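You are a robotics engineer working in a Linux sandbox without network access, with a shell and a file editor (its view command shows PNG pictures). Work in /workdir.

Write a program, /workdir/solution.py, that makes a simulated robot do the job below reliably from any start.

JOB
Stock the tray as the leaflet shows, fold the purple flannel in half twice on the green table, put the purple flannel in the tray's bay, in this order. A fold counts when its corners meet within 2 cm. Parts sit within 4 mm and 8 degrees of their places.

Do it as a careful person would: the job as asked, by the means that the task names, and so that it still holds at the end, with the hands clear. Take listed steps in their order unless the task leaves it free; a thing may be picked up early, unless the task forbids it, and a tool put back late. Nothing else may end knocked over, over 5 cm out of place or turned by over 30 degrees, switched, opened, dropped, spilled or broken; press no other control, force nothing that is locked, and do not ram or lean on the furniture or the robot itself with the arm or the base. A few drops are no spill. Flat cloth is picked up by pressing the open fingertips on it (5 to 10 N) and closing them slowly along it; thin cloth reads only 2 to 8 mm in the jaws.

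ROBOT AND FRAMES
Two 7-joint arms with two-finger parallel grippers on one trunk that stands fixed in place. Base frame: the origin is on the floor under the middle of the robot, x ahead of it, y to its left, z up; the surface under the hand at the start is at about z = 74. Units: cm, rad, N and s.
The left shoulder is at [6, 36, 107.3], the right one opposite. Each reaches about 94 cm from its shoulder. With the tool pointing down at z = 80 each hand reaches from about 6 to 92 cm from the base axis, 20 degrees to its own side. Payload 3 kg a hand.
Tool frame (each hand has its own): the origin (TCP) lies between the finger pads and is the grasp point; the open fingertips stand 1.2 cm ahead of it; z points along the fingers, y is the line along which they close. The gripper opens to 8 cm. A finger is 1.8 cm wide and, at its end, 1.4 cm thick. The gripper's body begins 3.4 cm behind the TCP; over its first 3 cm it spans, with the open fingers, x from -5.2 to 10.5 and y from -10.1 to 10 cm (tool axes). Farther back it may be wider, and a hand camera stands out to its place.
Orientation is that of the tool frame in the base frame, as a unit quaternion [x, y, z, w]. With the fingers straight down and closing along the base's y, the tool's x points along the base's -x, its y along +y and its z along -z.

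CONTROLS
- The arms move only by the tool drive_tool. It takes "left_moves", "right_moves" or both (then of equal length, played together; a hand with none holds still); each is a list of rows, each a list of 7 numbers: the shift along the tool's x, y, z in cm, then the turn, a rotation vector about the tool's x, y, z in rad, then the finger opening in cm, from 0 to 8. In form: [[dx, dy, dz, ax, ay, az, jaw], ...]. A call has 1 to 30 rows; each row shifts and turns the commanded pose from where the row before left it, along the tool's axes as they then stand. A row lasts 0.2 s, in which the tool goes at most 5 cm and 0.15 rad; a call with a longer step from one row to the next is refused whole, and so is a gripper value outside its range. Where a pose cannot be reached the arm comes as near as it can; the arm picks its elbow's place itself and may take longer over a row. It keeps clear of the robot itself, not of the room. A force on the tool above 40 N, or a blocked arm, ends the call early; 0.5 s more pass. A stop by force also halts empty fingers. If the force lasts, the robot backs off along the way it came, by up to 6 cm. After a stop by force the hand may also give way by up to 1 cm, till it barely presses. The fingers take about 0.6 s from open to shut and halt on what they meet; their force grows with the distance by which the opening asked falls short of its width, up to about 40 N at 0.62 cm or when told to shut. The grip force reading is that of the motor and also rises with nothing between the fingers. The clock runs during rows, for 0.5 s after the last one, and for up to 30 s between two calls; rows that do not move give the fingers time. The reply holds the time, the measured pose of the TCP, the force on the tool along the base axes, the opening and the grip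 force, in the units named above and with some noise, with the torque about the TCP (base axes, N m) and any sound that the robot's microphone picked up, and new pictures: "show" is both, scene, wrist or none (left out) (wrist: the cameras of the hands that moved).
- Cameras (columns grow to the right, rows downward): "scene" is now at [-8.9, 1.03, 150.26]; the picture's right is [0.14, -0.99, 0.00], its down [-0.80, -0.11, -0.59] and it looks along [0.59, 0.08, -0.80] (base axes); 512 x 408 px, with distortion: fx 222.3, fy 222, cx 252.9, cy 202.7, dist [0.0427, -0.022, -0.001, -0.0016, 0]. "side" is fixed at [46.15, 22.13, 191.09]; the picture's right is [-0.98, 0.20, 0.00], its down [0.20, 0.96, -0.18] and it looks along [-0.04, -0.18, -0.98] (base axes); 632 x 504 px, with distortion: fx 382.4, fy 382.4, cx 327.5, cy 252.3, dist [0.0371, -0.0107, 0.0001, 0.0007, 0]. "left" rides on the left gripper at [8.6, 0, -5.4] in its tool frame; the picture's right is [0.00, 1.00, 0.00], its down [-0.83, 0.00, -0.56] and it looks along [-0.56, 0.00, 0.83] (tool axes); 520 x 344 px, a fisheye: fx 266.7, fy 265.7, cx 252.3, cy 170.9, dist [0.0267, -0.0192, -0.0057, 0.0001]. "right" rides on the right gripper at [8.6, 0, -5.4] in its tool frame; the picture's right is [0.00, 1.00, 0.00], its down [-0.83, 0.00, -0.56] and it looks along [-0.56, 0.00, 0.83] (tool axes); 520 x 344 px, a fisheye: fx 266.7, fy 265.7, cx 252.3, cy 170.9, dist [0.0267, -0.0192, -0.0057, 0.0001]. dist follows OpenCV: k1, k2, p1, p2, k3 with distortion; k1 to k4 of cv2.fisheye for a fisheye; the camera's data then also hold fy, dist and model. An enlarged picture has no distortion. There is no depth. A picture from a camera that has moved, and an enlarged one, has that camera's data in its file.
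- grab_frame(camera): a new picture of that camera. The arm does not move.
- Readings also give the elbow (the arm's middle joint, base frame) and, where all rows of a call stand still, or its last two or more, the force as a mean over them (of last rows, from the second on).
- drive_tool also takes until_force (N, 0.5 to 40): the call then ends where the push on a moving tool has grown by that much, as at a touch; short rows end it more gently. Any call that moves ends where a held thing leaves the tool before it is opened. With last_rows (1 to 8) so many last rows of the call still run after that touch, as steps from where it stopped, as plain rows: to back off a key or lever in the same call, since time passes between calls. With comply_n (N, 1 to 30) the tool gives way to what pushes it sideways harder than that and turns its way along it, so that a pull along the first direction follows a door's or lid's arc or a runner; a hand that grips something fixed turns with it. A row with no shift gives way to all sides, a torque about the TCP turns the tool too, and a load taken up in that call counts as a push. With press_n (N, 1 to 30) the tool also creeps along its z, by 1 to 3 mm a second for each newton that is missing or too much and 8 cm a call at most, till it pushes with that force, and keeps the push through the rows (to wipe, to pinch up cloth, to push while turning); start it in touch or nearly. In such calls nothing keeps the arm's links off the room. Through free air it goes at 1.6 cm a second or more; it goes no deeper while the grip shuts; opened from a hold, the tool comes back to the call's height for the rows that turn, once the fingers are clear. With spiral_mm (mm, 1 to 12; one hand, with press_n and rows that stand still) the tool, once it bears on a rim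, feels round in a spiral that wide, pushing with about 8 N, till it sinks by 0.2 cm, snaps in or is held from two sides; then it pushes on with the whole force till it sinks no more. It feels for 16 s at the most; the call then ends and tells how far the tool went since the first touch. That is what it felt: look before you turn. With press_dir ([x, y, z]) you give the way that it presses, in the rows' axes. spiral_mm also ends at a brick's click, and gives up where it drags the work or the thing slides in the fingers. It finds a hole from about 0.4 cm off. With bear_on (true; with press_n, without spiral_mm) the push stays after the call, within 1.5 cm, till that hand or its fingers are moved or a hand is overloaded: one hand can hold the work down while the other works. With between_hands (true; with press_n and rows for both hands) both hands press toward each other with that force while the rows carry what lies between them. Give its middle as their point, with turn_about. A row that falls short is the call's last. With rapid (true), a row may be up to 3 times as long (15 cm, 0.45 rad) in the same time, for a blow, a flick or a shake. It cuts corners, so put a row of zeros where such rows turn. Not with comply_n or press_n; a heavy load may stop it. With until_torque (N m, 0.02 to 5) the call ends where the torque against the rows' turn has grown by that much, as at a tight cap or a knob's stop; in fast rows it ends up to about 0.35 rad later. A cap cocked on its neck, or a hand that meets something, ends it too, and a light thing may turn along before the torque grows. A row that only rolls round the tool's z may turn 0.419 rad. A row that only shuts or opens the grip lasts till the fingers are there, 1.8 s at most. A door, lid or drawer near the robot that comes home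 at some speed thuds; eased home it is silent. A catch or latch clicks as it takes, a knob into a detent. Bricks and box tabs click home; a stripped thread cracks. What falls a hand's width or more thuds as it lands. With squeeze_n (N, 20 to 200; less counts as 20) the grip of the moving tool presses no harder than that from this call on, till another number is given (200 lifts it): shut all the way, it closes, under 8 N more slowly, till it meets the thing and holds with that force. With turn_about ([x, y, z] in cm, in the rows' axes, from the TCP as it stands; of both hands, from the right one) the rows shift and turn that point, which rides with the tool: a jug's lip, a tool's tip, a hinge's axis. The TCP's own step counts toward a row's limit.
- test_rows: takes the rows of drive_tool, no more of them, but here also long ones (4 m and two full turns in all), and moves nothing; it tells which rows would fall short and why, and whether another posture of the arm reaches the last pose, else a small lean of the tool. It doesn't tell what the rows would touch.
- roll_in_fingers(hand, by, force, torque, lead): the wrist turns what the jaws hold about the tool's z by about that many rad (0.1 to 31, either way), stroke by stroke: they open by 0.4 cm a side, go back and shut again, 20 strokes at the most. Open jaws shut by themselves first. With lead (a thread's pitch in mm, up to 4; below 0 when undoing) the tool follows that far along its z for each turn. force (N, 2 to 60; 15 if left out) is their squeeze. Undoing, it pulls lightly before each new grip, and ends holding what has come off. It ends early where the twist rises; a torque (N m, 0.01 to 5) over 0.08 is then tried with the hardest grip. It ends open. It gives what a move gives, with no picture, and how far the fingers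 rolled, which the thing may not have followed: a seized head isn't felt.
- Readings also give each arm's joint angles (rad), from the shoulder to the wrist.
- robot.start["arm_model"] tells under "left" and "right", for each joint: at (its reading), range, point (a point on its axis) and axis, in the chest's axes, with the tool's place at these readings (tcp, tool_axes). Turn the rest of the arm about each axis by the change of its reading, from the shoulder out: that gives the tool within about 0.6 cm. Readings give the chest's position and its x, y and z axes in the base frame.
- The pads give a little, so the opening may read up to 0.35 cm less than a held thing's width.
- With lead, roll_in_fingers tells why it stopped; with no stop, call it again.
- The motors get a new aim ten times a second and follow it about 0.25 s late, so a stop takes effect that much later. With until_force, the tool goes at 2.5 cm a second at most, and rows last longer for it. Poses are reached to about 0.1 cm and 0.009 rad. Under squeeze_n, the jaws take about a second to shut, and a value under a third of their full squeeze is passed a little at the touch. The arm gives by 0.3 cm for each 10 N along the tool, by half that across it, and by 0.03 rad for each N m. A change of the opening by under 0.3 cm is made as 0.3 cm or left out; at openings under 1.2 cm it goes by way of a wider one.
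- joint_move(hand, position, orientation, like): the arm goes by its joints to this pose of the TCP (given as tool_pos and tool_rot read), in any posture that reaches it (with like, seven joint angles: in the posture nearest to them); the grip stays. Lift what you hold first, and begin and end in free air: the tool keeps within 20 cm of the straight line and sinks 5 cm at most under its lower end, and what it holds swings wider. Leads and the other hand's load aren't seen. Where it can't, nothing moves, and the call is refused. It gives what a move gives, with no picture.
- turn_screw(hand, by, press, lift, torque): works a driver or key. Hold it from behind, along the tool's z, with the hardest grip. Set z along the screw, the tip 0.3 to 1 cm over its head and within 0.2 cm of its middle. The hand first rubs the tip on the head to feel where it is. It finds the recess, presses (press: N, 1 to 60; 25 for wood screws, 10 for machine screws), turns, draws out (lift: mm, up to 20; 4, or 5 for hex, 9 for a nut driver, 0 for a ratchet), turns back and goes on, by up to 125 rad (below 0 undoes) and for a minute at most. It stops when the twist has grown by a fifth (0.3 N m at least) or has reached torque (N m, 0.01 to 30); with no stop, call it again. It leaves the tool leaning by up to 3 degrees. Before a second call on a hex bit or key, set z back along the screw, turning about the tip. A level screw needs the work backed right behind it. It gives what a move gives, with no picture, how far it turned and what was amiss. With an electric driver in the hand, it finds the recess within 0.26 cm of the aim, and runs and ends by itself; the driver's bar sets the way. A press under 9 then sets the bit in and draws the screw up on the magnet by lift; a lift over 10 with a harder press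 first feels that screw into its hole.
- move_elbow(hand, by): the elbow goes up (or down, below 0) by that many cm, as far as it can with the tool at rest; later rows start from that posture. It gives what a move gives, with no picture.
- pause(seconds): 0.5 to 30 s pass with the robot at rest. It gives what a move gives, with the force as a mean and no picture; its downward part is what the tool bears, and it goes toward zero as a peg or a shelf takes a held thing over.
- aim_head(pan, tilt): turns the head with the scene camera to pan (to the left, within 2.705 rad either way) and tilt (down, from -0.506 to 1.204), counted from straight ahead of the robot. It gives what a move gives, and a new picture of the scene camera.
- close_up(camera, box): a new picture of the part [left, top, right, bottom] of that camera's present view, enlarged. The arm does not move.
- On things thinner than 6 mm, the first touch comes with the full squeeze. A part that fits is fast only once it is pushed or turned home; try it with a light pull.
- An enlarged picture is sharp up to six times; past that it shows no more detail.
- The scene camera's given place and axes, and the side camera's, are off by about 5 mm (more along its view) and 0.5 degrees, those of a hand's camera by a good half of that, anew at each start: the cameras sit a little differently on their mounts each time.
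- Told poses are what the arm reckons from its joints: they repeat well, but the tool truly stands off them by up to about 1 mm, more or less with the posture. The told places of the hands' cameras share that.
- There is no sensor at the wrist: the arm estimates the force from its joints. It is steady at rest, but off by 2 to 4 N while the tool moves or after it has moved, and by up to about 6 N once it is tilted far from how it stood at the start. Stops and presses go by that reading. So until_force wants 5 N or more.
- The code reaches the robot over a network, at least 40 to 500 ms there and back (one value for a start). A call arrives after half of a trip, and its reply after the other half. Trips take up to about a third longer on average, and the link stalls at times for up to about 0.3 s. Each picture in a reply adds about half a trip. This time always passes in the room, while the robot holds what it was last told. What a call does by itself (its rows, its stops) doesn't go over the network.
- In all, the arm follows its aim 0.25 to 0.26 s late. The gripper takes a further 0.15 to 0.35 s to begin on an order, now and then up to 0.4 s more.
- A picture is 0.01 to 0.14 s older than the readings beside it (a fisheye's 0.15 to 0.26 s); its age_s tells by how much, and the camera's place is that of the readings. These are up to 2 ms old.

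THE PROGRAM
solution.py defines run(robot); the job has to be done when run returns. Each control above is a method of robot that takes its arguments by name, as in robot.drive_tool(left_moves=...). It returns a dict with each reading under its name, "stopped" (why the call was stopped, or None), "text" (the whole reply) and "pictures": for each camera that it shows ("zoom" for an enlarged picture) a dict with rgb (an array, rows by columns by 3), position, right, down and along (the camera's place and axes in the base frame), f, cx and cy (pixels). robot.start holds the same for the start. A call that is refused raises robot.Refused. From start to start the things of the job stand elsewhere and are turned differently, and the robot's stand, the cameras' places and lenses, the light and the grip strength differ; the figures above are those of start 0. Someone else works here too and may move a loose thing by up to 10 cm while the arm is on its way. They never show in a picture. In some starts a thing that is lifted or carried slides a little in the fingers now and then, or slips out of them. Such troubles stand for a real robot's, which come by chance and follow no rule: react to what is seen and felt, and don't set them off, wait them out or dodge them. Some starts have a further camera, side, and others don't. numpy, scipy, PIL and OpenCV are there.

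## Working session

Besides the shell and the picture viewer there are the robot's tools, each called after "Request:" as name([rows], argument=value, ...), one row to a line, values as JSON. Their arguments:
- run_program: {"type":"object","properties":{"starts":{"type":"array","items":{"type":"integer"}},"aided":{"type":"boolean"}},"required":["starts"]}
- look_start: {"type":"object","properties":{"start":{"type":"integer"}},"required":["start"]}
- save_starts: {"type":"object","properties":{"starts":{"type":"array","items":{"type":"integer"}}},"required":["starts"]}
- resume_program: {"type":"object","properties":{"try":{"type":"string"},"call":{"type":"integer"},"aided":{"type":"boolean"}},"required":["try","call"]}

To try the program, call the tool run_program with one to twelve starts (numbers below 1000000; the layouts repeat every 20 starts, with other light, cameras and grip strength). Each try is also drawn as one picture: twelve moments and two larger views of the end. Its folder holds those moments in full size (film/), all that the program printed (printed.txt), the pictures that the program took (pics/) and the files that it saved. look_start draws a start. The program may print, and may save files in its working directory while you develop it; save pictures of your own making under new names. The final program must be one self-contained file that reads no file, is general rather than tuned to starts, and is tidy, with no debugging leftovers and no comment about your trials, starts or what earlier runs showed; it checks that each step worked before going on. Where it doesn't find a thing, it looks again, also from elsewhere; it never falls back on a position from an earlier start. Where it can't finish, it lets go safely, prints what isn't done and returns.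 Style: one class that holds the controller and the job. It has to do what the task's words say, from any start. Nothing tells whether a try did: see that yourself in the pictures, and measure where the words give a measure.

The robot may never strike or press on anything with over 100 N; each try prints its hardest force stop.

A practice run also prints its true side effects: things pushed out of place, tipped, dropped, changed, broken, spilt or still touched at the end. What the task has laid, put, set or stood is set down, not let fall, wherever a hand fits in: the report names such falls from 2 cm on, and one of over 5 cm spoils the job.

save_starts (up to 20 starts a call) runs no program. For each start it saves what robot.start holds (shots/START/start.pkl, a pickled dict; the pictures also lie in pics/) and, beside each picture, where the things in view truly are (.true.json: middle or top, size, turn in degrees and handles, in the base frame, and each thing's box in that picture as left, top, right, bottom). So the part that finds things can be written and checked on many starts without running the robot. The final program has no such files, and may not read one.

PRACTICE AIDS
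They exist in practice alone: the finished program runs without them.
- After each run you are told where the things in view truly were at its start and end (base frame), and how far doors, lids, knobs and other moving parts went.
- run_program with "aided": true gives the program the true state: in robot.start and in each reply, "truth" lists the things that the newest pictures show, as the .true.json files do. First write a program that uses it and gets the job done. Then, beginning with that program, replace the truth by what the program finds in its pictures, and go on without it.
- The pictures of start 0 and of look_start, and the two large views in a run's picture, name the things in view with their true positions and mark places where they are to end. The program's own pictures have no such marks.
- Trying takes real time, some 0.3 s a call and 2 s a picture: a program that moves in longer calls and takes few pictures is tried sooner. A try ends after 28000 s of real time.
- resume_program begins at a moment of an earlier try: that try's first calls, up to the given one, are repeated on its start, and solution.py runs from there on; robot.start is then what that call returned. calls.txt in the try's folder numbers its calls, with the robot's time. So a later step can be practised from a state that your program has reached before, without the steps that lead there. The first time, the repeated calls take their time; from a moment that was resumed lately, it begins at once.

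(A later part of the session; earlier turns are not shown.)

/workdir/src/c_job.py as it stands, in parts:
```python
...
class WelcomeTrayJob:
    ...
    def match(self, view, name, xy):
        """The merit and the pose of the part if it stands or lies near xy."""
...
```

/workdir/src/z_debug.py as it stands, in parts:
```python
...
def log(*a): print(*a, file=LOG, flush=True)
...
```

```bash
cd /workdir; cat src/a2_cloth.py src/d_cloth.py; cat m_cloth.py
```

```text
def find_table(view):
    """The x of the table's front edge and the y of its right edge."""
    points = at(grid(np.arange(10, 90, 0.5), np.arange(-120, 0, 0.5)), TABLE)
    top = np.uint8(share(view, 'table', points) + share(view, 'flannel', points) > 0.08)
    top = cv2.morphologyEx(top, cv2.MORPH_OPEN, np.ones((7, 7), np.uint8))
    front = int(np.percentile(top[:, 140:].argmax(0), 30))
    right = int(np.median(top[front + 8:front + 34].argmax(1)))
    return points[front, right, :2]


def flannel_outline(view, z=TABLE + 0.3):
    """The flannel's silhouette on the level z, as points OUTLINE_STEP apart and whether each is a true edge."""
    def largest_patch(xs, ys):
        points = at(grid(xs, ys), z)
        pixels = project(view, points)
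        purple = np.uint8(sample(view.colours['flannel'], pixels) * in_picture(view, pixels) > 0.5)
        purple = cv2.morphologyEx(purple, cv2.MORPH_CLOSE, np.ones((3, 3), np.uint8))
        contours = cv2.findContours(purple, cv2.RETR_EXTERNAL, cv2.CHAIN_APPROX_NONE)[0]
        contour = max(contours, key=cv2.contourArea, default=np.zeros((0, 1, 2), int))[:, 0]
        return points[contour[:, 1], contour[:, 0], :2]

    rough = largest_patch(np.arange(10, 110, 0.5), np.arange(-110, 70, 0.5))
    if len(rough) < 30:
        return None
    edge = largest_patch(*[np.arange(low - 1.5, high + 1.5, 0.08) for low, high in zip(rough.min(0), rough.max(0))])
    edge = gaussian_filter1d(edge, 2, axis=0, mode='wrap')
    area = cv2.contourArea(np.float32(edge), oriented=True)
    edge = edge[::1 if area > 0 else -1]
    points, tangents = trace(edge, int(cv2.arcLength(np.float32(edge), True) / OUTLINE_STEP))
    beside = at(points + 0.4 * tangents[:, ::-1] * (1, -1), z)
    return SimpleNamespace(points=points, tangents=tangents, seen=in_sight(view, beside), area=abs(area),
                           middle=(points.min(0) + points.max(0)) / 2)


def line_through(points):
    """A point of the line that fits the points, its direction along them, and their largest distance from it."""
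    middle = points.mean(0)
    way, across = np.linalg.svd(points - middle, full_matrices=False)[2]
    return middle, way * np.sign(way @ (points[-1] - points[0])), abs((points - middle) @ across).max()


def outline_corners(outline):
    """The outline's corners in its order. A corner of flat, single cloth has a flaw of about 1 or less."""
    points, count = outline.points, len(outline.points)
    before, after = (unit(np.roll(points, way * round(2 / OUTLINE_STEP), axis=0) - points) for way in (1, -1))
    bend = ((before * after).sum(1) + 1) * (after[:, 0] * before[:, 1] > after[:, 1] * before[:, 0])
    corners = []
    for i in np.flatnonzero((bend > 0.35) & (bend == maximum_filter1d(bend, round(4 / OUTLINE_STEP), mode='wrap'))):
        sides = [(i + way * np.arange(round(0.7 / OUTLINE_STEP), round(5 / OUTLINE_STEP))) % count for way in (-1, 1)]
        sides = [side[np.logical_and.accumulate(outline.seen[side])] for side in sides]
        if min(map(len, sides)) * OUTLINE_STEP < 1.2:
            continue
        (a, u, wave_a), (b, v, wave_b) = (line_through(points[side]) for side in sides)
        angle = np.degrees(np.arccos(np.clip(u @ v, -1, 1)))
        if 35 < angle < 140:
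            tip = a + u * np.linalg.solve(np.stack([u, -v], 1), b - a)[0]
            blunt = norm(points - tip, axis=1).min()
            corners.append(SimpleNamespace(
                index=i, tip=tip if blunt < 0.8 else points[i], inward=unit(u + v),
                flaw=abs(angle - 90) / 15 + blunt / 0.5 + (wave_a + wave_b) / 0.5))
    return corners


def flannel_edges(outline, corners):
    """Pairs of corners, best first, that a whole and fairly straight edge of the flannel joins."""
    pairs = []
    for a, b in itertools.permutations(corners, 2):
        length, chord = (b.index - a.index) % len(outline.points) * OUTLINE_STEP, norm(a.tip - b.tip)
        if abs(length - SIDE) < 2.5 and chord > 0.85 * SIDE and max(a.flaw, b.flaw) < 3.5:
            pairs.append((a.flaw + b.flaw + abs(length - SIDE) + (length - chord) / 2, a, b))
    return [pair[1:] for pair in sorted(pairs, key=lambda pair: pair[0])]


def fit_corner(outline, tip, sides, lengths=(9, 9)):
    """Fits a square corner that is expected at tip, its sides along the given directions; None if they don't show."""
    for reach in (2.2, 0.9):
        shift = np.zeros(2)
        for along, across, length in zip(sides, sides[::-1], lengths):
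            far, off = (outline.points - tip) @ along, (outline.points - tip) @ across
            side = outline.seen & (far > 0.6) & (far < length) & (abs(off) < reach)
            side &= (outline.tangents[:, ::-1] * (-1, 1)) @ across > 0.9
            if side.sum() * OUTLINE_STEP < 1.2:
                return None
            shift += np.median(off[side]) * across
        tip = tip + shift
    return tip


def flannel_box(outline, yaw):
    """The rectangle round the outline whose depth runs nearest to yaw, and how well the outline fills it."""
    along = bearing(wrap(cv2.minAreaRect(np.float32(outline.points))[2], yaw, 90))
    axes = np.array([along, along[::-1] * (-1, 1)])
    low, high = np.percentile(outline.points @ axes.T, (3, 97), axis=0)
    return SimpleNamespace(middle=(low + high) / 2 @ axes, axes=axes, size=high - low,
                           fill=outline.area / np.prod(high - low))


def flannel_moved(before, after, near):
    """Whether two views disagree on where the flannel lies about that place."""
    points = at(grid(span(8, 0.4), span(8, 0.4)) + near, TABLE + 0.4)
    seen = in_sight(before, points) & in_sight(after, points)
    changed = (share(before, 'flannel', points) > 0.5) != (share(after, 'flannel', points) > 0.5)
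    log('    changed %.2f' % ((changed & seen).sum() / seen.sum()))  #DBG
    return (changed & seen).sum() > 0.13 * seen.sum()

    # ------------------------------------------------------------ handling the flannel

    def see_flannel(self, hand):
        """The flannel's whole outline, seen from above by the hand; the head looks for it when it is lost."""
        for _ in range(5):
            if self.flannel is None:
                self.survey()
                outline = flannel_outline(self.scene)
                self.flannel = self.tray[:2, 3] + (0, -55) if outline is None else outline.middle
            yaw = heading(self.flannel - SHOULDERS[hand][:2])
            poses = [self.viewpoint(at(self.flannel, TABLE), yaw, 44 if self.folds else 53, pitch, 5)
                     for pitch in (-22, -12, 0, 12)]
            self.travel(hand, max(poses, key=lambda X: min(reach_margin(hand, X), 1.5)), 8)
            view = self.look(hand)
            outline = flannel_outline(view)
            cloth(self, view, 'see')  #DBG
            self.flannel = None if outline is None else outline.middle
            if outline is not None and outline.seen.mean() > 0.97:
                return outline
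        raise LookupError('the flannel was not found')

    def holds_flannel(self, *hands):
        return all(self.gap(hand) > 0.12 for hand in hands)

    def hover_over(self, hand, tip, inward, yaw, layers):
        """Brings the open hand over the place of a pinch; returns its view and the outline in it."""
        self.travel(hand, raised(pinch_pose(tip, inward, yaw, layers), 9), PINCHES[layers][1])
        view = self.look(hand)
        cloth(self, view, 'hover', centre=tip)  #DBG
        return view, flannel_outline(view, TABLE + 0.3 * layers ** 0.5)

    def aim_at_corner(self, hand, corner, yaw):
        """A pinch of the corner as the hand sees it from close by, or None if it isn't there."""
        view, outline = self.hover_over(hand, corner.tip, corner.inward, yaw, 1)
        for near in sorted(outline_corners(outline) if outline else [], key=lambda near: near.flaw):
            if norm(near.tip - corner.tip) < 3 and near.inward @ corner.inward > 0.8:
                return SimpleNamespace(tip=near.tip, inward=near.inward, yaw=yaw, view=view)
        return None

    def pinch(self, aims, layers):
        """Presses the fingers on the flannel's rim and shuts them slowly, the inner one staying where it is."""
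        opening = PINCHES[layers][1]
        poses = {hand: pinch_pose(aim.tip, aim.inward, aim.yaw, layers) for hand, aim in aims.items()}
        if not self.drive({hand: [(raised(X, 2), opening)] for hand, X in poses.items()}, step=3, rest=2):
            return False
        if any(flannel_moved(aim.view, self.look(hand), aim.tip) for hand, aim in aims.items()):
            return False
        self.drive({hand: [(X, opening)] for hand, X in poses.items()}, step=0.7)
        log('    press', *[self.reading[hand + '_ft_force'] for hand in aims])  #DBG
        self.drive({hand: [(pose(at(aims[hand].inward * (opening / 2 - 0.2) * part, 0)) @ X, opening * (1 - part))
                           for part in np.linspace(0, 1, 9)[1:]] for hand, X in poses.items()}, rest=3)
        log('    pinch', layers, *[self.gap(hand) for hand in aims])  #DBG
        if self.holds_flannel(*aims):
            return True
        self.release({hand: aim.inward for hand, aim in aims.items()}, opening)
        return False

    def release(self, inwards, opening, still=1.0, rise=0.0):
        """Opens slowly with the inner finger about still, so that the rim unrolls outward, and lifts the hands."""
        paths = {}
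        for hand, inward in inwards.items():
            steps = [(pose(at(-inward * still * opening / 2, rise) * part) @ self.tool(hand), opening * part)
                     for part in (0.2, 0.4, 0.6, 0.8, 1, 1, 1)]
            paths[hand] = steps + [(raised(steps[-1][0], 9), opening)]
        self.drive(paths, step=3)

    def drag_target(self, corner):
        """A free place far out from the corner, to which the right hand can draw it."""
        places = grid(self.front + np.arange(19, 32, 3), np.arange(self.right + 8, self.tray_side() - 11)).reshape(-1, 2)
        ways = places - corner.tip
        worth = np.minimum(norm(ways, axis=1), 48) * (1.2 - unit(ways) @ corner.inward)
        worth -= 100 * (norm(places - SHOULDERS['right'][:2], axis=1) > 76) + 0.8 * (places[:, 0] - self.front - 19)
        return worth.max(), places[worth.argmax()]

    def tray_side(self):
        """The y of the tray's right side."""
        return apply(self.tray, TRAY_SKIN)[:, 1].min()

    def drag(self, corner, lift):
        """Draws a corner along the table, which pulls the creases out behind it; a lift lets layers fall apart."""
        target = self.drag_target(corner)[1]
        bend = np.maximum(corner.tip - 9 * corner.inward, (self.front + 9, self.right + 6))
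        turn = wrap(heading(bend - target) - heading(corner.inward))
        swing = turn - heading(target - SHOULDERS['right'][:2]) + heading(corner.tip - SHOULDERS['right'][:2])
        yaw = heading(corner.tip - SHOULDERS['right'][:2]) + MID_ROLL['right'] - np.clip(swing, -100, 100) / 2
        aim = self.aim_at_corner('right', corner, yaw)
        self.dragged = corner.tip
        if aim is None or not self.pinch({'right': aim}, 1):
            return
        start, turn = self.tool('right'), turn - swing + np.clip(swing, -100, 100)
        poses = [within_reach('right', at((1 - t) ** 2 * start[:2, 3] + 2 * t * (1 - t) * bend + t ** 2 * target,
                                          TABLE + (3 if t < 1 else 2.4)),
                              yaw_and_lean(start)[0] + turn * min(1.5 * t, 1)) for t in np.linspace(0, 1, 13)]
        if lift:
            poses[:9] = [raised(X, height) for X, height in zip(poses[:1] * 2 + poses[2:9], (8, 34, 32, 28, 23, 18, 13, 8, 4))]
        log('  drag', corner.tip, 'flaw %.1f' % corner.flaw, 'to', target, 'turn %.0f' % turn, 'LIFT' * bool(lift))  #DBG
        self.move('right', poses, step=2.5)
        inward = self.tool('right')[:2, 1] * np.sign(start[:2, 1] @ aim.inward)
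        self.dragged = self.tool('right')[:2, 3] - 3.5 * inward
        self.flannel = self.dragged + 19 * inward
        self.release({'right': inward}, 4.5)

    def take_edge(self, edges):
        """Pinches the ends of the best edge that both hands get at; None if there is none, else whether they hold."""
        obstacles = self.obstacles()
        for edge in edges:
            ends = dict(zip(('right', 'left'), sorted(edge, key=lambda corner: corner.tip @ (-0.2, 1))))
            across = heading(ends['right'].tip - ends['left'].tip)
            yaws = {'left': across, 'right': across + 180}
            if all(self.strain(hand, pinch_pose(end.tip, end.inward, yaws[hand], 1), 4.5, obstacles, 0.6) < np.inf
                   for hand, end in ends.items()):
                aims = {hand: self.aim_at_corner(hand, end, yaws[hand]) for hand, end in ends.items()}
                return all(aims.values()) and self.pinch(aims, 1)
        return None

    def spread_step(self, outline):
        """Folds the flannel if it lies flat. Else drags a corner or, when drags don't help, lifts it by an edge."""
        corners = outline_corners(outline)
        edges = flannel_edges(outline, corners)
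        flat = len(edges) == 4 and outline.area > 0.935 * SIDE ** 2
        self.areas.append(outline.area)
        stuck = len(self.areas) > 2 and outline.area < self.areas[-3] + 70
        smooth, self.laid = flat or self.laid, False
        if smooth or stuck and outline.area > 0.6 * SIDE ** 2:
            held = self.take_edge(sorted(edges, key=lambda edge: smooth and edge[0].inward[0] + edge[1].inward[0] < 0))
            if held:
                self.lay_out(smooth)
            if held is not None:
                return self.park('left')

        def promise(corner):
            again = self.dragged is not None and norm(corner.tip - self.dragged) < 4
            sides = sum(end is corner for edge in edges for end in edge) * (outline.area > 0.6 * SIDE ** 2)
            return self.drag_target(corner)[0] / 25 - corner.flaw - 3 * again + 1.3 * sides + self.random.random()

        for corner in sorted(corners, key=promise, reverse=True):
            if reach_margin('right', pinch_pose(corner.tip, corner.inward, 45, 1)) > 0:
                over = stuck and outline.area < 0.6 * SIDE ** 2
                self.areas = [] if over else self.areas
                return self.drag(corner, over)

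    def carry_edge(self, stages, **options):
        """Moves both hands through stages (middle, yaw of the fold, span, turn of the jaws toward the diagonals)."""
        paths = {hand: [(within_reach(hand, middle + at(side * width / 2 * bearing(yaw + 90), 0),
                                      yaw - side * (90 + turn)), 0.0) for middle, yaw, width, turn in stages]
                 for hand, side in (('left', 1), ('right', -1))}
        return self.drive(paths, **options) and self.holds_flannel('left', 'right')

    def lay_out(self, fold):
        """Lifts the flannel by the two held corners, lays it flat away from the robot and, if asked, folds it back."""
        near, y = max(self.front + 5, 37), self.tray_side() - 4 - SIDE / 2
        left, right = self.tool('left')[:3, 3], self.tool('right')[:3, 3]
        middle, yaw, width = (left + right) / 2, heading(left - right) - 90, norm(left - right)
        turn = wrap(yaw - 90 - yaw_and_lean(self.tool('left'))[0])
        fold = bool(fold and turn > 0)
        top = at(np.maximum((middle[:2] + self.flannel) / 2, (near + 3, -np.inf)), TABLE + 32)
        hang = np.array([near - 1.5, y, TABLE + 32])
        rising = [(middle + 6 * UP, yaw, width, turn)]
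        rising += [(middle + 6 * UP + (top - middle - 6 * UP) * t, yaw * (1 - t / 2), SPAN, turn * (1 - t))
                   for t in (0.25, 0.5, 0.75, 1)]
        rising += [(top + (hang - top) * t, yaw * (1 - t) / 2, SPAN, 0) for t in (0.5, 1)]
        obstacles = self.obstacles()
        laying = [(np.array([near + x, y, TABLE + z]), 0, SPAN, 0)
                  for x, z in ((-1.5, 28.5), (2.5, 25), (13.5, 15), (19, 10), (22, 7.3), (24.5, 5), (27.5, 3.5))
                  if x < 15 or self.strain('left', within_reach('left', (near + x, y + SPAN / 2, TABLE + z), -90),
                                           0, obstacles, 1) < np.inf]
        arc = [(np.array([near + 15.25 + 12.25 * np.cos(t), y, TABLE + 3.3 + 10 * np.sin(t)]), 0, SPAN,
                45 * np.clip(3 * t / np.pi - 0.9, 0, 1)) for t in np.linspace(0, np.pi, 13)[1:9]]
        arc = [stage for stage in arc if stage[0][0] < laying[-1][0][0]]
        self.flannel = np.array([near + 12, y])
        if not (self.carry_edge(rising, step=2.5, rest=8) and self.carry_edge(laying + arc * fold, step=1.8, rest=2)):
            return self.abandon('left', 'right')
        tips = fold and self.lying_corners({'left': (near, y + SIDE / 2), 'right': (near, y - SIDE / 2)})
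        if not tips:
            log('  LAY FLAT', fold)  #DBG
            self.laid = self.carry_edge(arc[::-1] * fold + [laying[-1][:3] + (-45,)], step=1.8, rest=2) and not fold
            return self.release({'left': bearing(-135), 'right': bearing(135)}, 4.5)
        for back, height in ((2, 2.2), (0, 0)):
            across = unit(tips['left'] - tips['right'])
            along = across[::-1] * (1, -1)
            end = at((tips['left'] + tips['right']) / 2 + (3.9 + back) * along + 0.25 * across, TABLE + 2.8 + height)
            if not self.carry_edge([(end, heading(along), SPAN + 0.6, 45)], step=1.5, rest=2):
                return self.abandon('left', 'right')
            for hand, side in (('left', 1), ('right', -1)) if back else ():
                view = self.look(hand)
                tip = fit_corner(flannel_outline(view), tips[hand], (along, -side * across), (5, 5))
                log('    servo', hand, None if tip is None else tip - tips[hand]); cloth(self, view, 'servo', centre=tips[hand], marks=[] if tip is None else [tip])  #DBG
                tips[hand] = tips[hand] if tip is None else tip
        log('    end', end, tips)  #DBG
        self.release({'left': unit(along - across), 'right': unit(along + across)}, 4.5)
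        self.folds, self.fold_yaw, self.flannel = 1, heading(along), end[:2] + 4.5 * along

    def lying_corners(self, expected):
        """The two corners that lie on the table, if each hand sees its own flat and they are a side apart."""
        tips = {}
        for hand, place in expected.items():
            view = self.look(hand)
            cloth(self, view, 'lying', centre=np.array(place))  #DBG
            outline = flannel_outline(view)
            corners = [corner for corner in (outline_corners(outline) if outline else [])
                       if corner.flaw < 2.8 and norm(corner.tip - place) < 7 and corner.inward[0] > 0.3]
            if not corners:
                return None
            tips[hand] = min(corners, key=lambda corner: corner.flaw).tip
        return tips if abs(norm(tips['left'] - tips['right']) - SIDE) < 1.6 else None

    def abandon(self, *hands):
        """Lays what the hands still hold on the table, drawing it out as it sinks, and lets go."""
        log('  ABANDON', [self.gap(hand) for hand in hands])  #DBG
        holding = [hand for hand in hands if self.holds_flannel(hand)]
        for hand in set(hands) - set(holding):
            self.park(hand)
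        if holding:
            middle = np.mean([self.tool(hand)[:3, 3] for hand in holding], axis=0)
            end = np.array([self.front + 22, self.tray_side() - (22 if len(holding) > 1 else 8), TABLE + 3])
            if holding == ['right']:
                end[1] = self.right + 20
            self.drive({hand: [(within_reach(hand, self.tool(hand)[:3, 3] + end - middle,
                                             yaw_and_lean(self.tool(hand))[0]), 0.0)] for hand in holding}, step=2)
            self.release({hand: np.zeros(2) for hand in holding}, 4.5)
        self.folds, self.flannel = 0, None

    def second_fold(self, box):
        """Takes the right end of the folded flannel by its middle and lays it on the left end."""
        along, across = box.axes
        first, last = (box.middle - box.size[0] / 2 * along + side * box.size[1] / 2 * across for side in (-1, 1))
        yaw = heading(along)
        view, outline = self.hover_over('right', first + SIDE / 4 * along, across, yaw, 2)
        first = outline and fit_corner(outline, first, (along, across), (12, 6))
        if first is None:
            return
        aim = SimpleNamespace(tip=first + SIDE / 4 * along, inward=across, yaw=yaw, view=view)
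        if not self.pinch({'right': aim}, 2):
            return
        start = self.tool('right')[:2, 3]
        end = last + SIDE / 4 * along - 3.3 * across
        poses = [hand_pose(at(start + (end - start) * (1 - np.cos(np.pi * t)) / 2,
                              TABLE + 2.3 + 1.5 * t + 7 * np.sin(np.pi * t)), yaw, (7 - 32 * t) * across)
                 for t in np.linspace(0, 1, 13)[1:]]
        if self.move('right', poses[:-1], step=2, rest=2):
            view = self.look('right')
            found = fit_corner(flannel_outline(view, TABLE + 0.4), last, (along, -across), (8, 5))
            log('    servo', None if found is None else found - last); cloth(self, view, 'servo2', centre=last, marks=[] if found is None else [found])  #DBG
            shift = np.zeros(2) if found is None else found - last
            if self.move('right', [pose(at(shift, 0)) @ poses[-1]], step=1.5, rest=2):
                self.folds, self.flannel = 2, box.middle + SIDE / 4 * across
                log('    end', self.tool('right')[:3, 3], 'first', first, 'last', last + shift)  #DBG
        self.release({'right': -across}, 6, rise=1.0)

    def put_in_bay(self, box):
        """Takes the packet by the side where its four layers are loose and lays it in the middle of the bay."""
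        along, across = box.axes
        yaw, corner = heading(-across), box.middle - box.size[0] / 2 * along + box.size[1] / 2 * across
        self.park('right')
        view, outline = self.hover_over('left', corner - box.size[1] / 2 * across, along, yaw, 4)
        corner = outline and fit_corner(outline, corner, (along, -across), (12, 12))
        if corner is None:
            return
        aim = SimpleNamespace(tip=corner - box.size[1] / 2 * across, inward=along, yaw=yaw, view=view)
        if not self.pinch({'left': aim}, 4):
            return
        start, bay = self.tool('left'), self.tray @ standing(BAY, 0, 0)
        lifted = [pose((0, 0, 3)) @ start, within_reach('left', at(start[:2, 3] + 8 * along, TABLE + 18), yaw)]
        laying = [within_reach('left', apply(bay, (x, 0, z)), heading(-bay[:2, 1]))
                  for x, z in ((7, 18), (7, 13.5), (3, 10), (-2.5, 4.5), (-2.8, 3.5))]
        if self.move('left', lifted + laying[:1], step=2, rest=4) and self.move('left', laying[1:], step=1.5, rest=2):
            self.fold_yaw = heading(bay[:2, 0])
        self.flannel = self.tool('left')[:2, 3] + 3 * bay[:2, 0]
        self.release({'left': bay[:2, 0]}, 6, still=0.5)

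    def in_bay(self, outline):
        inside = apply(inv(self.tray), at(outline.points, 0))[:, :2] - BAY
        return (abs(inside) < 10.6).all()

    def fold_and_store(self):
        """Looks at the flannel and takes the next step that its state calls for, until it lies folded in the bay."""
        self.front, self.right = find_table(self.scene)
        self.calibrate_hand('right', (-3, -9, DECK), ((55, 22, 0), (20, 24, 0), (90, 32, 0), (60, 36, -12)))
        hand = 'right'
        for _ in range(LIMIT):
            outline = self.see_flannel(hand)
            box = flannel_box(outline, self.fold_yaw)
            log('state', self.folds, 't', self.reading['t'], 'area %.0f' % outline.area, box.size, 'fill %.2f' % box.fill)  #DBG
            if self.folds and (abs(box.size - (SIDE / 2 + 0.7, SIDE / self.folds + 0.7)).max() > 2 or box.fill < 0.88):
                self.folds = 0
            if self.folds == 2 and self.in_bay(outline):
                return True
            if self.folds == 2:
                self.put_in_bay(box)
            elif self.folds == 1:
                self.second_fold(box)
            else:
                self.park('left')
                self.spread_step(outline)
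            hand = 'left' if apart(self.tool('right'), PARKED['right'])[0] < 2 and self.folds == 2 else 'right'
        return False

    def do(self):
        self.survey()
        self.calibrate_hand('left', (0, 11, DECK), ((-55, 22, 0), (0, 30, -15), (55, 22, 0)))
        self.park()
        self.scene = self.look('scene')
        self.calibrate('scene', [self.look_closer('scene', self.scene, apply(self.tray, TRAY_SKIN * 1.3))], False)
        self.survey_parts()
        def stock(name):
            for _ in range(2):
                log(name, 't', self.reading['t'])
                if self.stock_part(name):
                    self.stocked.add(name); break
                if name in self.parts and apart(self.parts[name], self.goal(name))[0] < 2: break
        for name in self.order + ['dish']: stock(name)
        rng = np.random.default_rng(int(self.scene.rgb.sum()))
        rest = GRASPS['soap'][2:]; let_go = self.let_go
        for i, g in enumerate(rng.permutation([2.2, 2.5, 2.7, 2.9])):
            GRASPS['soap'] = grasp_family((0, 0, g), (0, 180), 3.52, 5.2, (0,), True) + rest
            small = rng.random() < 0.5
            def slow(width):
                self.grip('left', width + 0.3); let_go(width)
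            self.let_go = slow if small else let_go
            log('soap t', self.reading['t'])
            self.stock_part('soap'); self.let_go = let_go
            t, d = TRUTH['guest soap'], TRUTH['soap dish']
            off = np.array(t['centre']) - d['centre']
            log('EXP', g, small, off, wrap(t['yaw'] - d['yaw'], 0, 180), t['tilt'])
            if i == 3 or norm(off[:2]) > 1.5 or t['tilt'] > 5: break
            X = hand_pose(at(t['centre'][:2], 77.95), wrap(t['yaw'], 90, 180))
            self.travel('left', X @ HOVER, 7); self.move('left', [X], step=1.5); self.grip('left', 0)
            log('  regrip', self.gap('left'))
            self.move('left', [raised(X, 3)], step=1)
            spot = apply(self.tray, at(BAY, 0))[:2]
            Y = hand_pose(at(spot, 77.45), heading(self.tray[:2, 0]) + 90)
            self.move('left', [raised(Y, 3.5), Y], step=1.5); let_go(5.5)
            self.parts['soap'] = standing(spot, heading(self.tray[:2, 0]), 74.6)
        self.stocked.add('soap')
        stock('tumbler')
        self.park()
        self.scene = self.look('scene')
        log('CLOTH', self.fold_and_store())


def run(robot):
    WelcomeTrayJob(robot).do()
```

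```bash
cd /workdir; for d in runs/024_start*; do echo "== $d"; sed -n '/calibrate right/,$p' $d/log.txt | grep -E 'GAP|STOP|ABANDON|LAY FLAT|state|SHORT|CLOTH' | grep -v 'as was asked' | sed -E 's/own \[\[.*\]\]//' | cut -c1-100 | tr '\n' '|' | sed 's/  */ /g' | cut -c1-900; echo; done
```

```text
== runs/024_start38
state 0 t 426.0 area 326 [25.44 16.92] fill 0.76|state 0 t 446.6 area 569 [25.24 30.38] fill 0.74|state 0 t 469.4 area 585 [27.84 26.36] fill 0.80|state 0 t 493.8 area 849 [29.63 30.16] fill 0.95|state 0 t 515.3 area 842 [29.13 30.25] fill 0.96| see open 0.53 GAP 2.26|state 1 t 567.9 area 475 [15.8 30.91] fill 0.97| see open 0.28 GAP 2.91|state 2 t 591.8 area 250 [16.26 16.56] fill 0.93| see open 0.27 GAP 4.46|state 2 t 628.6 area 257 [16.52 16.48] fill 0.94|CLOTH True|

== runs/024_start39
state 0 t 356.4 area 334 [25.94 16.95] fill 0.76|state 0 t 376.7 area 492 [22.94 30.31] fill 0.71|state 0 t 399.3 area 804 [29.72 31.22] fill 0.87|state 0 t 428.3 area 871 [29.84 30.37] fill 0.96|state 0 t 450.2 area 872 [29.82 30.83] fill 0.95| see open 0.49 GAP 1.81|state 1 t 507.3 area 445 [15.3 31.18] fill 0.93| see open 0.25 GAP 3.77|state 2 t 530.0 area 237 [15.6 16.5] fill 0.92| SHORT [1.72 1.52] [array([57.68, 14.84, 77.5 ])]| SHORT [1.7 1.57] [array([56.58, 14.65, 88.16])]| see open 0.24 GAP 3.76|state 2 t 567.4 area 227 [15.17 16.2 ] fill 0.92|CLOTH True|

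== runs/024_start40
state 0 t 483.6 area 331 [23.12 18.98] fill 0.75|state 0 t 506.7 area 699 [26.2 30.4] fill 0.88| STOP stopped in row 11 (right hand): the force on the tool passed its limit at 44 N (the readings |state 0 t 530.8 area 585 [24.63 27.32] fill 0.87|state 0 t 554.8 area 826 [29.26 30.42] fill 0.93|state 0 t 580.9 area 731 [29.63 29.46] fill 0.84|state 0 t 602.9 area 717 [29.88 28.94] fill 0.83|state 0 t 628.9 area 866 [29.87 29.6 ] fill 0.98| LAY FLAT False|state 0 t 682.9 area 864 [29.48 30.01] fill 0.98| see open 0.52 GAP 1.32|state 1 t 744.5 area 444 [15.08 30.45] fill 0.97| see open 0.28 GAP 2.86|state 2 t 768.6 area 242 [15.4 17.08] fill 0.92|CLOTH False|

== runs/024_start41
state 0 t 274.1 area 332 [24.66 17.42] fill 0.77|state 0 t 295.6 area 700 [30.65 26.16] fill 0.87|state 0 t 317.4 area 710 [26.48 30.59] fill 0.88|state 0 t 339.1 area 788 [29.47 30.74] fill 0.87|state 0 t 360.7 area 782 [29.76 30.36] fill 0.87|state 0 t 382.2 area 801 [29.56 30.47] fill 0.89|state 0 t 403.9 area 804 [29.66 30.63] fill 0.88| LAY FLAT False|state 0 t 452.6 area 807 [29.73 29.88] fill 0.91| see open 0.53 GAP 1.80|state 1 t 508.9 area 455 [15.32 30.54] fill 0.97| see open 0.27 GAP 2.11|state 2 t 531.2 area 241 [15.45 16.53] fill 0.94| SHORT [1.59 1.35] [array([67.65, 19.94, 77.5 ])]| SHORT [1.52 1.53] [array([66.4 , 19.77, 88.06])]|CLOTH False|

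== runs/024_start42
state 0 t 284.3 area 344 [22.69 20.09] fill 0.75|state 0 t 306.3 area 481 [21.27 31.99] fill 0.71|state 0 t 329.2 area 493 [26.35 23.62] fill 0.79|state 0 t 352.4 area 734 [28.45 29.77] fill 0.87|state 0 t 377.0 area 868 [30.01 30.39] fill 0.95|state 0 t 399.2 area 854 [30.27 30.25] fill 0.93|state 0 t 428.7 area 896 [30.38 30.12] fill 0.98| see open 0.51 GAP 1.12|state 1 t 488.2 area 463 [15.19 31.28] fill 0.97| see open 0.26 GAP 1.12|state 2 t 512.2 area 240 [15.58 16.37] fill 0.94| SHORT [1.15 1.16] [array([57.74, 19.93, 77.5 ])]| SHORT [1.1 1.21] [array([56.53, 19.79, 87.6 ])]| see open 0.23 GAP 3.13|state 2 t 548.7 area 223 [15.42 15.36] fill 0.94|CLOTH True|

== runs/024_start43
state 0 t 470.4 area 294 [21.44 18.02] fill 0.76|state 0 t 493.4 area 556 [24.5 29.46] fill 0.77|state 0 t 515.9 area 793 [29.6 30.1] fill 0.89|state 0 t 546.0 area 862 [29.8 29.56] fill 0.98| see open 0.52 GAP 2.24|state 1 t 605.4 area 464 [15.51 30.76] fill 0.97| see open 0.27 GAP 2.06|state 2 t 628.9 area 243 [15.67 16.21] fill 0.96| see open 0.25 GAP 2.04|state 2 t 664.5 area 246 [15.95 16.4 ] fill 0.94|CLOTH True|

== runs/024_start44

== runs/024_start45
state 0 t 403.6 area 340 [24.56 17.64] fill 0.79|state 0 t 427.2 area 713 [26.8 30.35] fill 0.88| STOP stopped in row 9 (right hand): the force on the tool passed its limit at 42 N (the readings a|state 0 t 450.8 area 729 [29.64 27.38] fill 0.90|state 0 t 473.6 area 894 [30.1 30.49] fill 0.97|state 0 t 495.8 area 885 [29.78 30.94] fill 0.96| LAY FLAT False|state 0 t 548.2 area 904 [30.29 30.23] fill 0.99| see open 0.52 GAP 1.84|state 1 t 603.6 area 479 [15.56 31.33] fill 0.98| see open 0.27 GAP 2.14|state 2 t 627.3 area 252 [15.97 16.66] fill 0.95| STOP stopped in row 11 (left hand): the force on the tool passed its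 limit at 47 N (the readings a| see open 0.25 GAP 2.81|state 2 t 663.9 area 249 [16.29 16.2 ] fill 0.94|CLOTH True|

== runs/024_start46
state 0 t 393.8 area 339 [23.17 19.08] fill 0.77|state 0 t 413.7 area 702 [26.11 30.81] fill 0.87|state 0 t 441.2 area 857 [30.04 30.19] fill 0.94|state 0 t 462.3 area 842 [30.25 30.02] fill 0.93|state 0 t 483.5 area 855 [29.75 30.54] fill 0.94| LAY FLAT False|state 0 t 530.1 area 897 [30.25 30.02] fill 0.99| see open 0.52 GAP 1.30|state 1 t 580.2 area 459 [15.14 30.87] fill 0.98| see open 0.27 GAP 1.36|state 2 t 603.4 area 244 [15.71 16.36] fill 0.95| see open 0.25 GAP 2.19|state 2 t 640.4 area 248 [15.93 16.39] fill 0.95|CLOTH True|

== runs/024_start47
state 0 t 308.1 area 329 [24.79 18.26] fill 0.73|state 0 t 331.7 area 529 [22.85 31.61] fill 0.73| STOP stopped in row 3 (right hand): the force on the tool passed its limit at 44 N (the readings a|state 0 t 353.3 area 555 [27.36 24.13] fill 0.84|state 0 t 377.6 area 740 [29.77 28.15] fill 0.88|state 0 t 403.0 area 851 [30.38 30.21] fill 0.93|state 0 t 425.6 area 837 [30.39 30.2 ] fill 0.91|state 0 t 457.3 area 897 [30.64 30.03] fill 0.97| LAY FLAT True|state 0 t 519.7 area 894 [30.32 30.28] fill 0.97| LAY FLAT False|state 0 t 570.1 area 893 [30.24 30.23] fill 0.98| LAY FLAT False|state 0 t 620.3 area 892 [30.54 30.28] fill 0.96| LAY FLAT False|CLOTH False|

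== runs/024_start48
state 0 t 429.9 area 325 [25.55 16.89] fill 0.75|state 0 t 454.1 area 533 [25.23 28.95] fill 0.73|state 0 t 478.5 area 555 [28.66 24.99] fill 0.77|state 0 t 504.3 area 861 [29.81 30.59] fill 0.94|state 0 t 526.7 area 864 [29.56 30.8 ] fill 0.95| see open 0.52 GAP 1.60|state 1 t 590.1 area 474 [15.77 30.9 ] fill 0.97| see open 0.27 GAP 2.50|state 2 t 614.6 area 247 [15.89 16.36] fill 0.95| see open 0.26 GAP 6.79|state 2 t 653.3 area 250 [16.28 16.35] fill 0.94|CLOTH True|

== runs/024_start49
state 0 t 415.8 area 332 [25.25 17.13] fill 0.77|state 0 t 438.0 area 542 [23.71 31.17] fill 0.73| SHORT [0.65 1.13] [array([ 45.11, -49.94, 75.35])]| SHORT [0.82 0.16] [array([57.93, -6.03, 85.01])]|state 0 t 459.9 area 585 [23.99 27.32] fill 0.89|state 0 t 482.1 area 731 [27.85 29.73] fill 0.88|state 0 t 505.6 area 854 [29.87 30.16] fill 0.95|state 0 t 531.2 area 884 [30.02 30.15] fill 0.98|state 0 t 554.1 area 889 [30.16 30.16] fill 0.98| see open 0.5 GAP 0.58|state 1 t 612.3 area 452 [15.05 30.87] fill 0.97| see open 0.27 GAP 1.12|state 2 t 633.8 area 239 [15.32 16.13] fill 0.97| STOP stopped in row 11 (left hand): the force on the tool passed its limit at 52 N (the readings a| see open 0.25 GAP 4.30|state 2 t 668.5 area 232 [16.49 15.91] fill 0.88|CLOTH True|
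```

```bash
cd /workdir; cat cv.py dv.py
```

```text
from dv import *
def show_cloth(v,C=None,size=50,px=9,centre=None,marks=()):
    o=flannel_outline(v)
    c=centre if centre is not None else o.middle if o is not None else v.eye[:2]
    xs=c[0]-span(size/2,1/px);ys=c[1]-span(size/2,1/px);P=project(v,at(grid(xs,ys),74.3));im=(sample(v.rgb,P)*in_picture(v,P)[...,None]).astype(np.uint8)
    im=np.uint8(255*(im/255.)**.7)
    q=lambda p:(int((ys[0]-p[1])*px),int((xs[0]-p[0])*px))
    if o is not None:
        for p,s in zip(o.points[::2],o.seen[::2]): im[np.clip(q(p)[1],0,len(im)-1),np.clip(q(p)[0],0,len(im)-1)]=(255,255,0) if s else (0,0,255)
        K=outline_corners(o)
        for k in K: cv2.line(im,q(k.tip),q(k.tip+3*k.inward),(255,0,0),1);cv2.putText(im,'%.1f'%k.flaw,q(k.tip-2.5*k.inward+(0,1.5)),0,.45,(200,0,0),1)
        for a,b in flannel_edges(o,K): cv2.line(im,q(a.tip),q(b.tip),(0,255,255),1)
    if C is not None:
        for i,p in enumerate(C): cv2.circle(im,q(p),3,(0,255,0),1);cv2.putText(im,str(i),q(np.array(p[:2])+(-.3,-.6)),0,.4,(0,255,0),1)
    for p in marks: cv2.drawMarker(im,q(p),(255,128,0),0,8)
    return im
def mont(out,cols,f='v/a.png'):
    while len(out)%cols: out.append(out[0]*0)
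    cv2.imwrite(f,np.vstack([np.hstack(out[i:i+cols]) for i in range(0,len(out),cols)])[...,::-1])
if __name__=='__main__':
    # python3 cv.py regex cols size run...
    out=[];size=int(sys.argv[3]);cols=int(sys.argv[2])
    for run in sys.argv[4:]:
        L=open(run+'/log.txt','rb').read()
        for f in sorted(glob.glob(run+'/d*.pkl')):
            d=pickle.load(open(f,'rb'));line=L[:d['line']].decode().splitlines()[-1]
            if d['name']=='cloth' and re.search(sys.argv[1],line+' '+f[-8:]) and len(out)<24:
                d=load(f);t=d['truth'].get('purple flannel');im=show_cloth(d['view'],t and t['own_corners'],size,1500//cols/size,d.get('centre'),d.get('marks',()))
                cv2.putText(im,run.split('start')[-1]+' '+f[-7:-4]+line[:22],(3,14),0,.45,(0,0,0),1);out.append(im)
    mont(out,cols)
# view dumps: python3 dv.py run_dir 'regex' [max] -> v/a.png ; draws model lines
import sys,pickle,glob,re,cv2,numpy as np
src=open('src/a_vision.py').read()+(open('src/a2_cloth.py').read() if glob.glob('src/a2_cloth.py') else '')+open('src/b_plan.py').read();exec(src)
def load(f):
    d=pickle.load(open(f,'rb'));p=dict(d['picture']);p['rgb']=cv2.imdecode(p['rgb'],1);d['view']=make_view(p,d['mount'],d['boxes']);return d
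def draw(d,z=1.5):
    v=d['view'];im=cv2.resize(v.rgb,None,fx=z,fy=z,interpolation=cv2.INTER_CUBIC)
    if d['X'] is not None and (d['name'] in SHAPES or d['name']=='tray'):
        L=tray_lines if d['name']=='tray' else part_lines(SHAPES[d['name']])
        P=apply(d['X'],L(v,d['X'])[0]);s=in_sight(v,P)
        for q,ok in zip(project(v,P),s): cv2.circle(im,tuple(int(t) for t in (q+.5)*z),1,(255,0,0) if ok else (0,0,255),-1)
    return im
if __name__=='__main__':
    run=sys.argv[1];L=open(run+'/log.txt','rb').read();out=[]
    for f in sorted(glob.glob(run+'/d*.pkl')):
        n=pickle.load(open(f,'rb'))['line'];line=L[:n].decode().splitlines()[-1]
        if re.search(sys.argv[2],line+' '+f[-8:]):
            print(f[-8:],line[:100]);im=draw(load(f),1.2);cv2.putText(im,f[-8:-4],(5,20),0,.6,(255,255,0),2);out.append(im)
            if len(out)>=(int(sys.argv[3]) if len(sys.argv)>3 else 4): break
    while len(out)%2: out.append(out[0]*0)
    cv2.imwrite('v/a.png',np.vstack([np.hstack(out[i:i+2]) for i in range(0,len(out),2)])[...,::-1])
```

```bash
cd /workdir; cat > ga.py <<'E'
# per-stage corner offsets: python3 ga.py runs...
import sys,re,numpy as np
np.set_printoptions(precision=1,suppress=True,linewidth=200)
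for run in sys.argv[1:]:
    L=open(run+'/log.txt').read().splitlines();idx=None
    print('==',run[-11:])
    for i,l in enumerate(L):
        m=re.match(r'  see open \S+ own (\[\[.*\]\]) GAP (\S+)',l)
        if not m: continue
        C=np.array(eval(m[1]));st=[x for x in L[i+1:i+4] if x.startswith('state')];st=st[0][6] if st else '?'
        if st=='1':
            o=np.argsort(C[:,1]);R=sorted(o[:2],key=lambda k:C[k,2]);Lf=sorted(o[2:],key=lambda k:C[k,2]);idx=[Lf[0],Lf[1],R[1],R[0]]
            D=C[idx];print(' f1 gap',m[2],'L top-bot',D[1]-D[0],'R top-bot',D[2]-D[3],'z',D[:,2]-74,'len %.1f'%np.linalg.norm(D[0]-D[3]))
        elif idx:
            D=C[idx];print(' f2 gap',m[2],'at',D[0],'rel',*(D[1:]-D[0]))
E
python3 ga.py runs/024_start* runs/023_start35
```

```text
== 024_start38
 f1 gap 2.26 L top-bot [2.2 0.5 1.9] R top-bot [1.4 0.7 0. ] z [0.3 2.2 0.9 0.9] len 29.2
 f2 gap 2.91 at [38.2  7.1 74.3] rel [1.9 0.6 0.8] [2.2 1.9 1.5] [0.4 0.7 0.8]
 f2 gap 4.46 at [48.6 26.1 74.9] rel [2.5 2.3 1.1] [3.  3.3 3. ] [0.7 1.5 0.9]
== 024_start39
 f1 gap 1.81 L top-bot [-1.8  0.2  1.8] R top-bot [0.8 0.6 1.5] z [0.3 2.1 2.  0.5] len 29.3
 f2 gap 3.77 at [44.1 -1.9 74.3] rel [-2.1  0.5  1.7] [-3.2  2.   1.7] [-2.7  0.   4. ]
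 f2 gap 3.76 at [57.  19.2 74.9] rel [-2.   1.8  0.5] [-2.2  2.8  0. ] [-3.3  1.8  1.7]
== 024_start40
 f1 gap 1.32 L top-bot [ 0.8 -0.1  0.8] R top-bot [1.3 0.2 0.8] z [0.3 1.1 1.1 0.3] len 29.3
 f2 gap 2.86 at [39.8 -5.5 74.3] rel [ 0.5 -0.1  0.5] [1.2 2.6 0.8] [0.2 0.4 2.5]
== 024_start41
 f1 gap 1.80 L top-bot [ 1.  -1.1  2. ] R top-bot [1.8 0.1 0.5] z [0.3 2.3 0.8 0.3] len 29.8
 f2 gap 2.11 at [51.2  2.8 74.3] rel [ 0.8 -0.8  0.7] [1.  1.3 2.1] [ 0.1 -0.3  2.1]
== 024_start42
 f1 gap 1.12 L top-bot [0.4 0.5 0.3] R top-bot [0.2 1.1 0.6] z [0.3 0.6 0.9 0.3] len 29.4
 f2 gap 1.12 at [42.4  5.7 74.3] rel [0.4 0.5 0.3] [0.5 1.  1.9] [0.2 0.4 2.2]
 f2 gap 3.13 at [54.5 24.1 74.8] rel [0.3 1.5 0.1] [-0.9  3.   1.8] [-0.5  2.5  2.5]
== 024_start43
 f1 gap 2.24 L top-bot [2.2 0.4 0.4] R top-bot [1.1 0.9 1.4] z [0.3 0.7 1.8 0.4] len 29.5
 f2 gap 2.06 at [37.7 11.8 74.3] rel [2.  0.4 0.3] [1.3 1.6 0.8] [0.  0.5 2.4]
 f2 gap 2.04 at [48.3 30.4 74.9] rel [0.7 0.8 0.2] [0.4 2.  0.7] [-0.9  0.5  2.6]
== 024_start44
== 024_start45
 f1 gap 1.84 L top-bot [1.8 0.4 1. ] R top-bot [1.  0.7 0.7] z [0.3 1.3 1.8 1.1] len 29.3
 f2 gap 2.14 at [38.5  1.1 74.3] rel [1.7 0.4 0.8] [1.7 1.3 1.3] [0.4 0.1 1.4]
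 f2 gap 2.81 at [52.  20.1 74.9] rel [-0.4  1.7  1. ] [-0.2  2.8  1.3] [-1.8  0.9  2.4]
== 024_start46
 f1 gap 1.30 L top-bot [ 1.3 -0.1  0.6] R top-bot [0.5 0.6 0.6] z [0.3 0.9 0.9 0.3] len 29.6
 f2 gap 1.36 at [41.2 10.3 74.3] rel [1.1 0.1 0.5] [0.6 1.1 1.7] [ 0.2 -0.2  2.9]
 f2 gap 2.19 at [53.8 31.2 75.7] rel [ 1.   0.7 -0.1] [0.9 1.6 1.5] [-0.6  0.   2.9]
== 024_start47
== 024_start48
 f1 gap 1.60 L top-bot [ 1.5 -0.5  1.9] R top-bot [1.6 0.1 0.6] z [0.3 2.2 0.9 0.3] len 29.6
 f2 gap 2.50 at [39.1 -6.8 74.3] rel [ 1.3 -0.3  1. ] [1.8 1.3 1.9] [-0.2 -0.2  2. ]
 f2 gap 6.79 at [51.5 11.5 74.9] rel [0.8 4.8 2.1] [1.6 6.6 2. ] [-0.6  4.8  3.3]
== 024_start49
 f1 gap 0.58 L top-bot [ 0.2 -0.1  1.2] R top-bot [0.5 0.3 0.5] z [0.5 1.7 1.  0.5] len 29.7
 f2 gap 1.12 at [46.2  0.1 74.4] rel [ 0.1 -0.1  1. ] [-0.3  0.4  1.9] [-0.1 -0.7  2. ]
 f2 gap 4.30 at [56.  17.5 75.7] rel [ 1.7  3.2 -0.3] [1.8 3.9 0.5] [1.4 2.2 1.5]
== 023_start35
 f1 gap 2.08 L top-bot [-0.8  0.6  1.5] R top-bot [-1.7  1.2  0. ] z [0.3 1.8 0.3 0.3] len 29.4
 f2 gap 2.22 at [ 39.7 -12.1  74.3] rel [-1.   0.8  1. ] [-0.9  0.6  2.4] [1.2 0.5 2. ]
 f2 gap 4.22 at [53.4 10.7 75.8] rel [-3.   0.5 -0.9] [-3.9  1.6 -0.3] [-1.6  1.4  1.3]
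```

```bash
cd /workdir; python3 cv.py 'see.*GAP' 6 36 runs/024_start{38,39,42,43,45,46,48,49}; head -c 1500 e9.py; echo ------; head -c 1800 e10.py
```

```text
MODE='fold'
def run(robot):
    s=Dev(robot)
    s.take(robot.aim_head(pan=0.15,tilt=0.85))
    C=s.fl();yl=C[:,1].mean()
    if MODE=='fold':
        d=np.array([0,1.]);tip=np.array([58.,yl-14.6]);bite=5.5;roll=12
    elif MODE=='loose':
        d=np.array([0,-1.]);tip=np.array([59.,yl+.5]);bite=5.5;roll=12
    elif MODE=='open':
        d=np.array([-1,0.]);tip=np.array([65.8,yl-6]);bite=5.5;roll=12
    elif MODE=='closed':
        d=np.array([1,0.]);tip=np.array([50.3,yl-6]);bite=5.5;roll=12
    yaw=wrap(ang(d)-90,-40,180)
    out=.8;op=bite+out;z=74.05+1.2*np.cos(np.radians(roll))+(op/2+1.4)*np.sin(np.radians(roll))-.15
    g=nip(s,{'left':(tip,d,yaw)},bite=bite,out=out,roll=roll,z=z,show='wrist')['left']
    s.go(left=[(P(g,79),),(P(g+d*8,92),ori(yaw))],step=2,hold=3,show='wrist');s.st('up');log(spread(s.fl()))
    s.zoom(P(g+d*8,86),90)
    b=np.array([60.4,24.8])
    s.go(left=(P(b+d*7,92),),step=2,hold=3)
    s.go(left=[(P(b+d*7,87.5),),(P(b+d*3,84),),(P(b-d*2.5,78.5),),(P(b-d*2.8,77.5),)],step=1.5,hold=2,show='wrist');s.st('in');log(spread(s.fl()))
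    letgo(s,{'left':d},shift=0.5,op=6,up=90)
    s.go(left=([42,45,102],DOWN))
    s.zoom(P(b,75),70);log(spread(s.fl()))
------
def run(robot):
    s=Dev(robot)
    s.go(left=([35,65,112],DOWN,8),right=([35,-65,112],DOWN,8),show='scene')
    tc=np.array(s.T['welcome tray']['centre']);T=dict(s.T)
    s.take(robot.aim_head(pan=0.15,tilt=0.85))
    s.zoom(tc+[-10,12,0],170);s.zoom(tc+[-10,-35,0],170);s.zoom(tc+[25,0,12],130)
    def view(p,yaw,dist,tilt=0,zoom=None,h='left'):
        R=ori(yaw,tilt);ax=R.apply([-.56,0,.83]);c=np.array(p)-ax*dist
        s.go(**{h:(c-R.apply([8.6,0,-5.4]),R)},hold=2,show='wrist');s.st()
        if zoom: s.take(robot.close_up(camera=h,box=[260-zoom,172-zoom*.66,260+zoom,172+zoom*.66]))
    hc=tc+[0,11,1.4]
    view(hc,0,34,-30,130);view(hc,0,27,0,160);view(hc,-70,27,0,160);view(hc,70,27,0,160)
    for n in ('little yellow bottle','little black bottle','little pink bottle','little green bottle','blue tumbler','soap dish','guest soap'):
        c=np.array(T[n]['centre']);az=ang(c[:2]-[6,36]);r=np.linalg.norm(c[:2]-[6,36])
        view(c,az+(90 if r<40 else 0),22,0,70)
    pickle.dump(T,open('truth.pkl','wb'))
```

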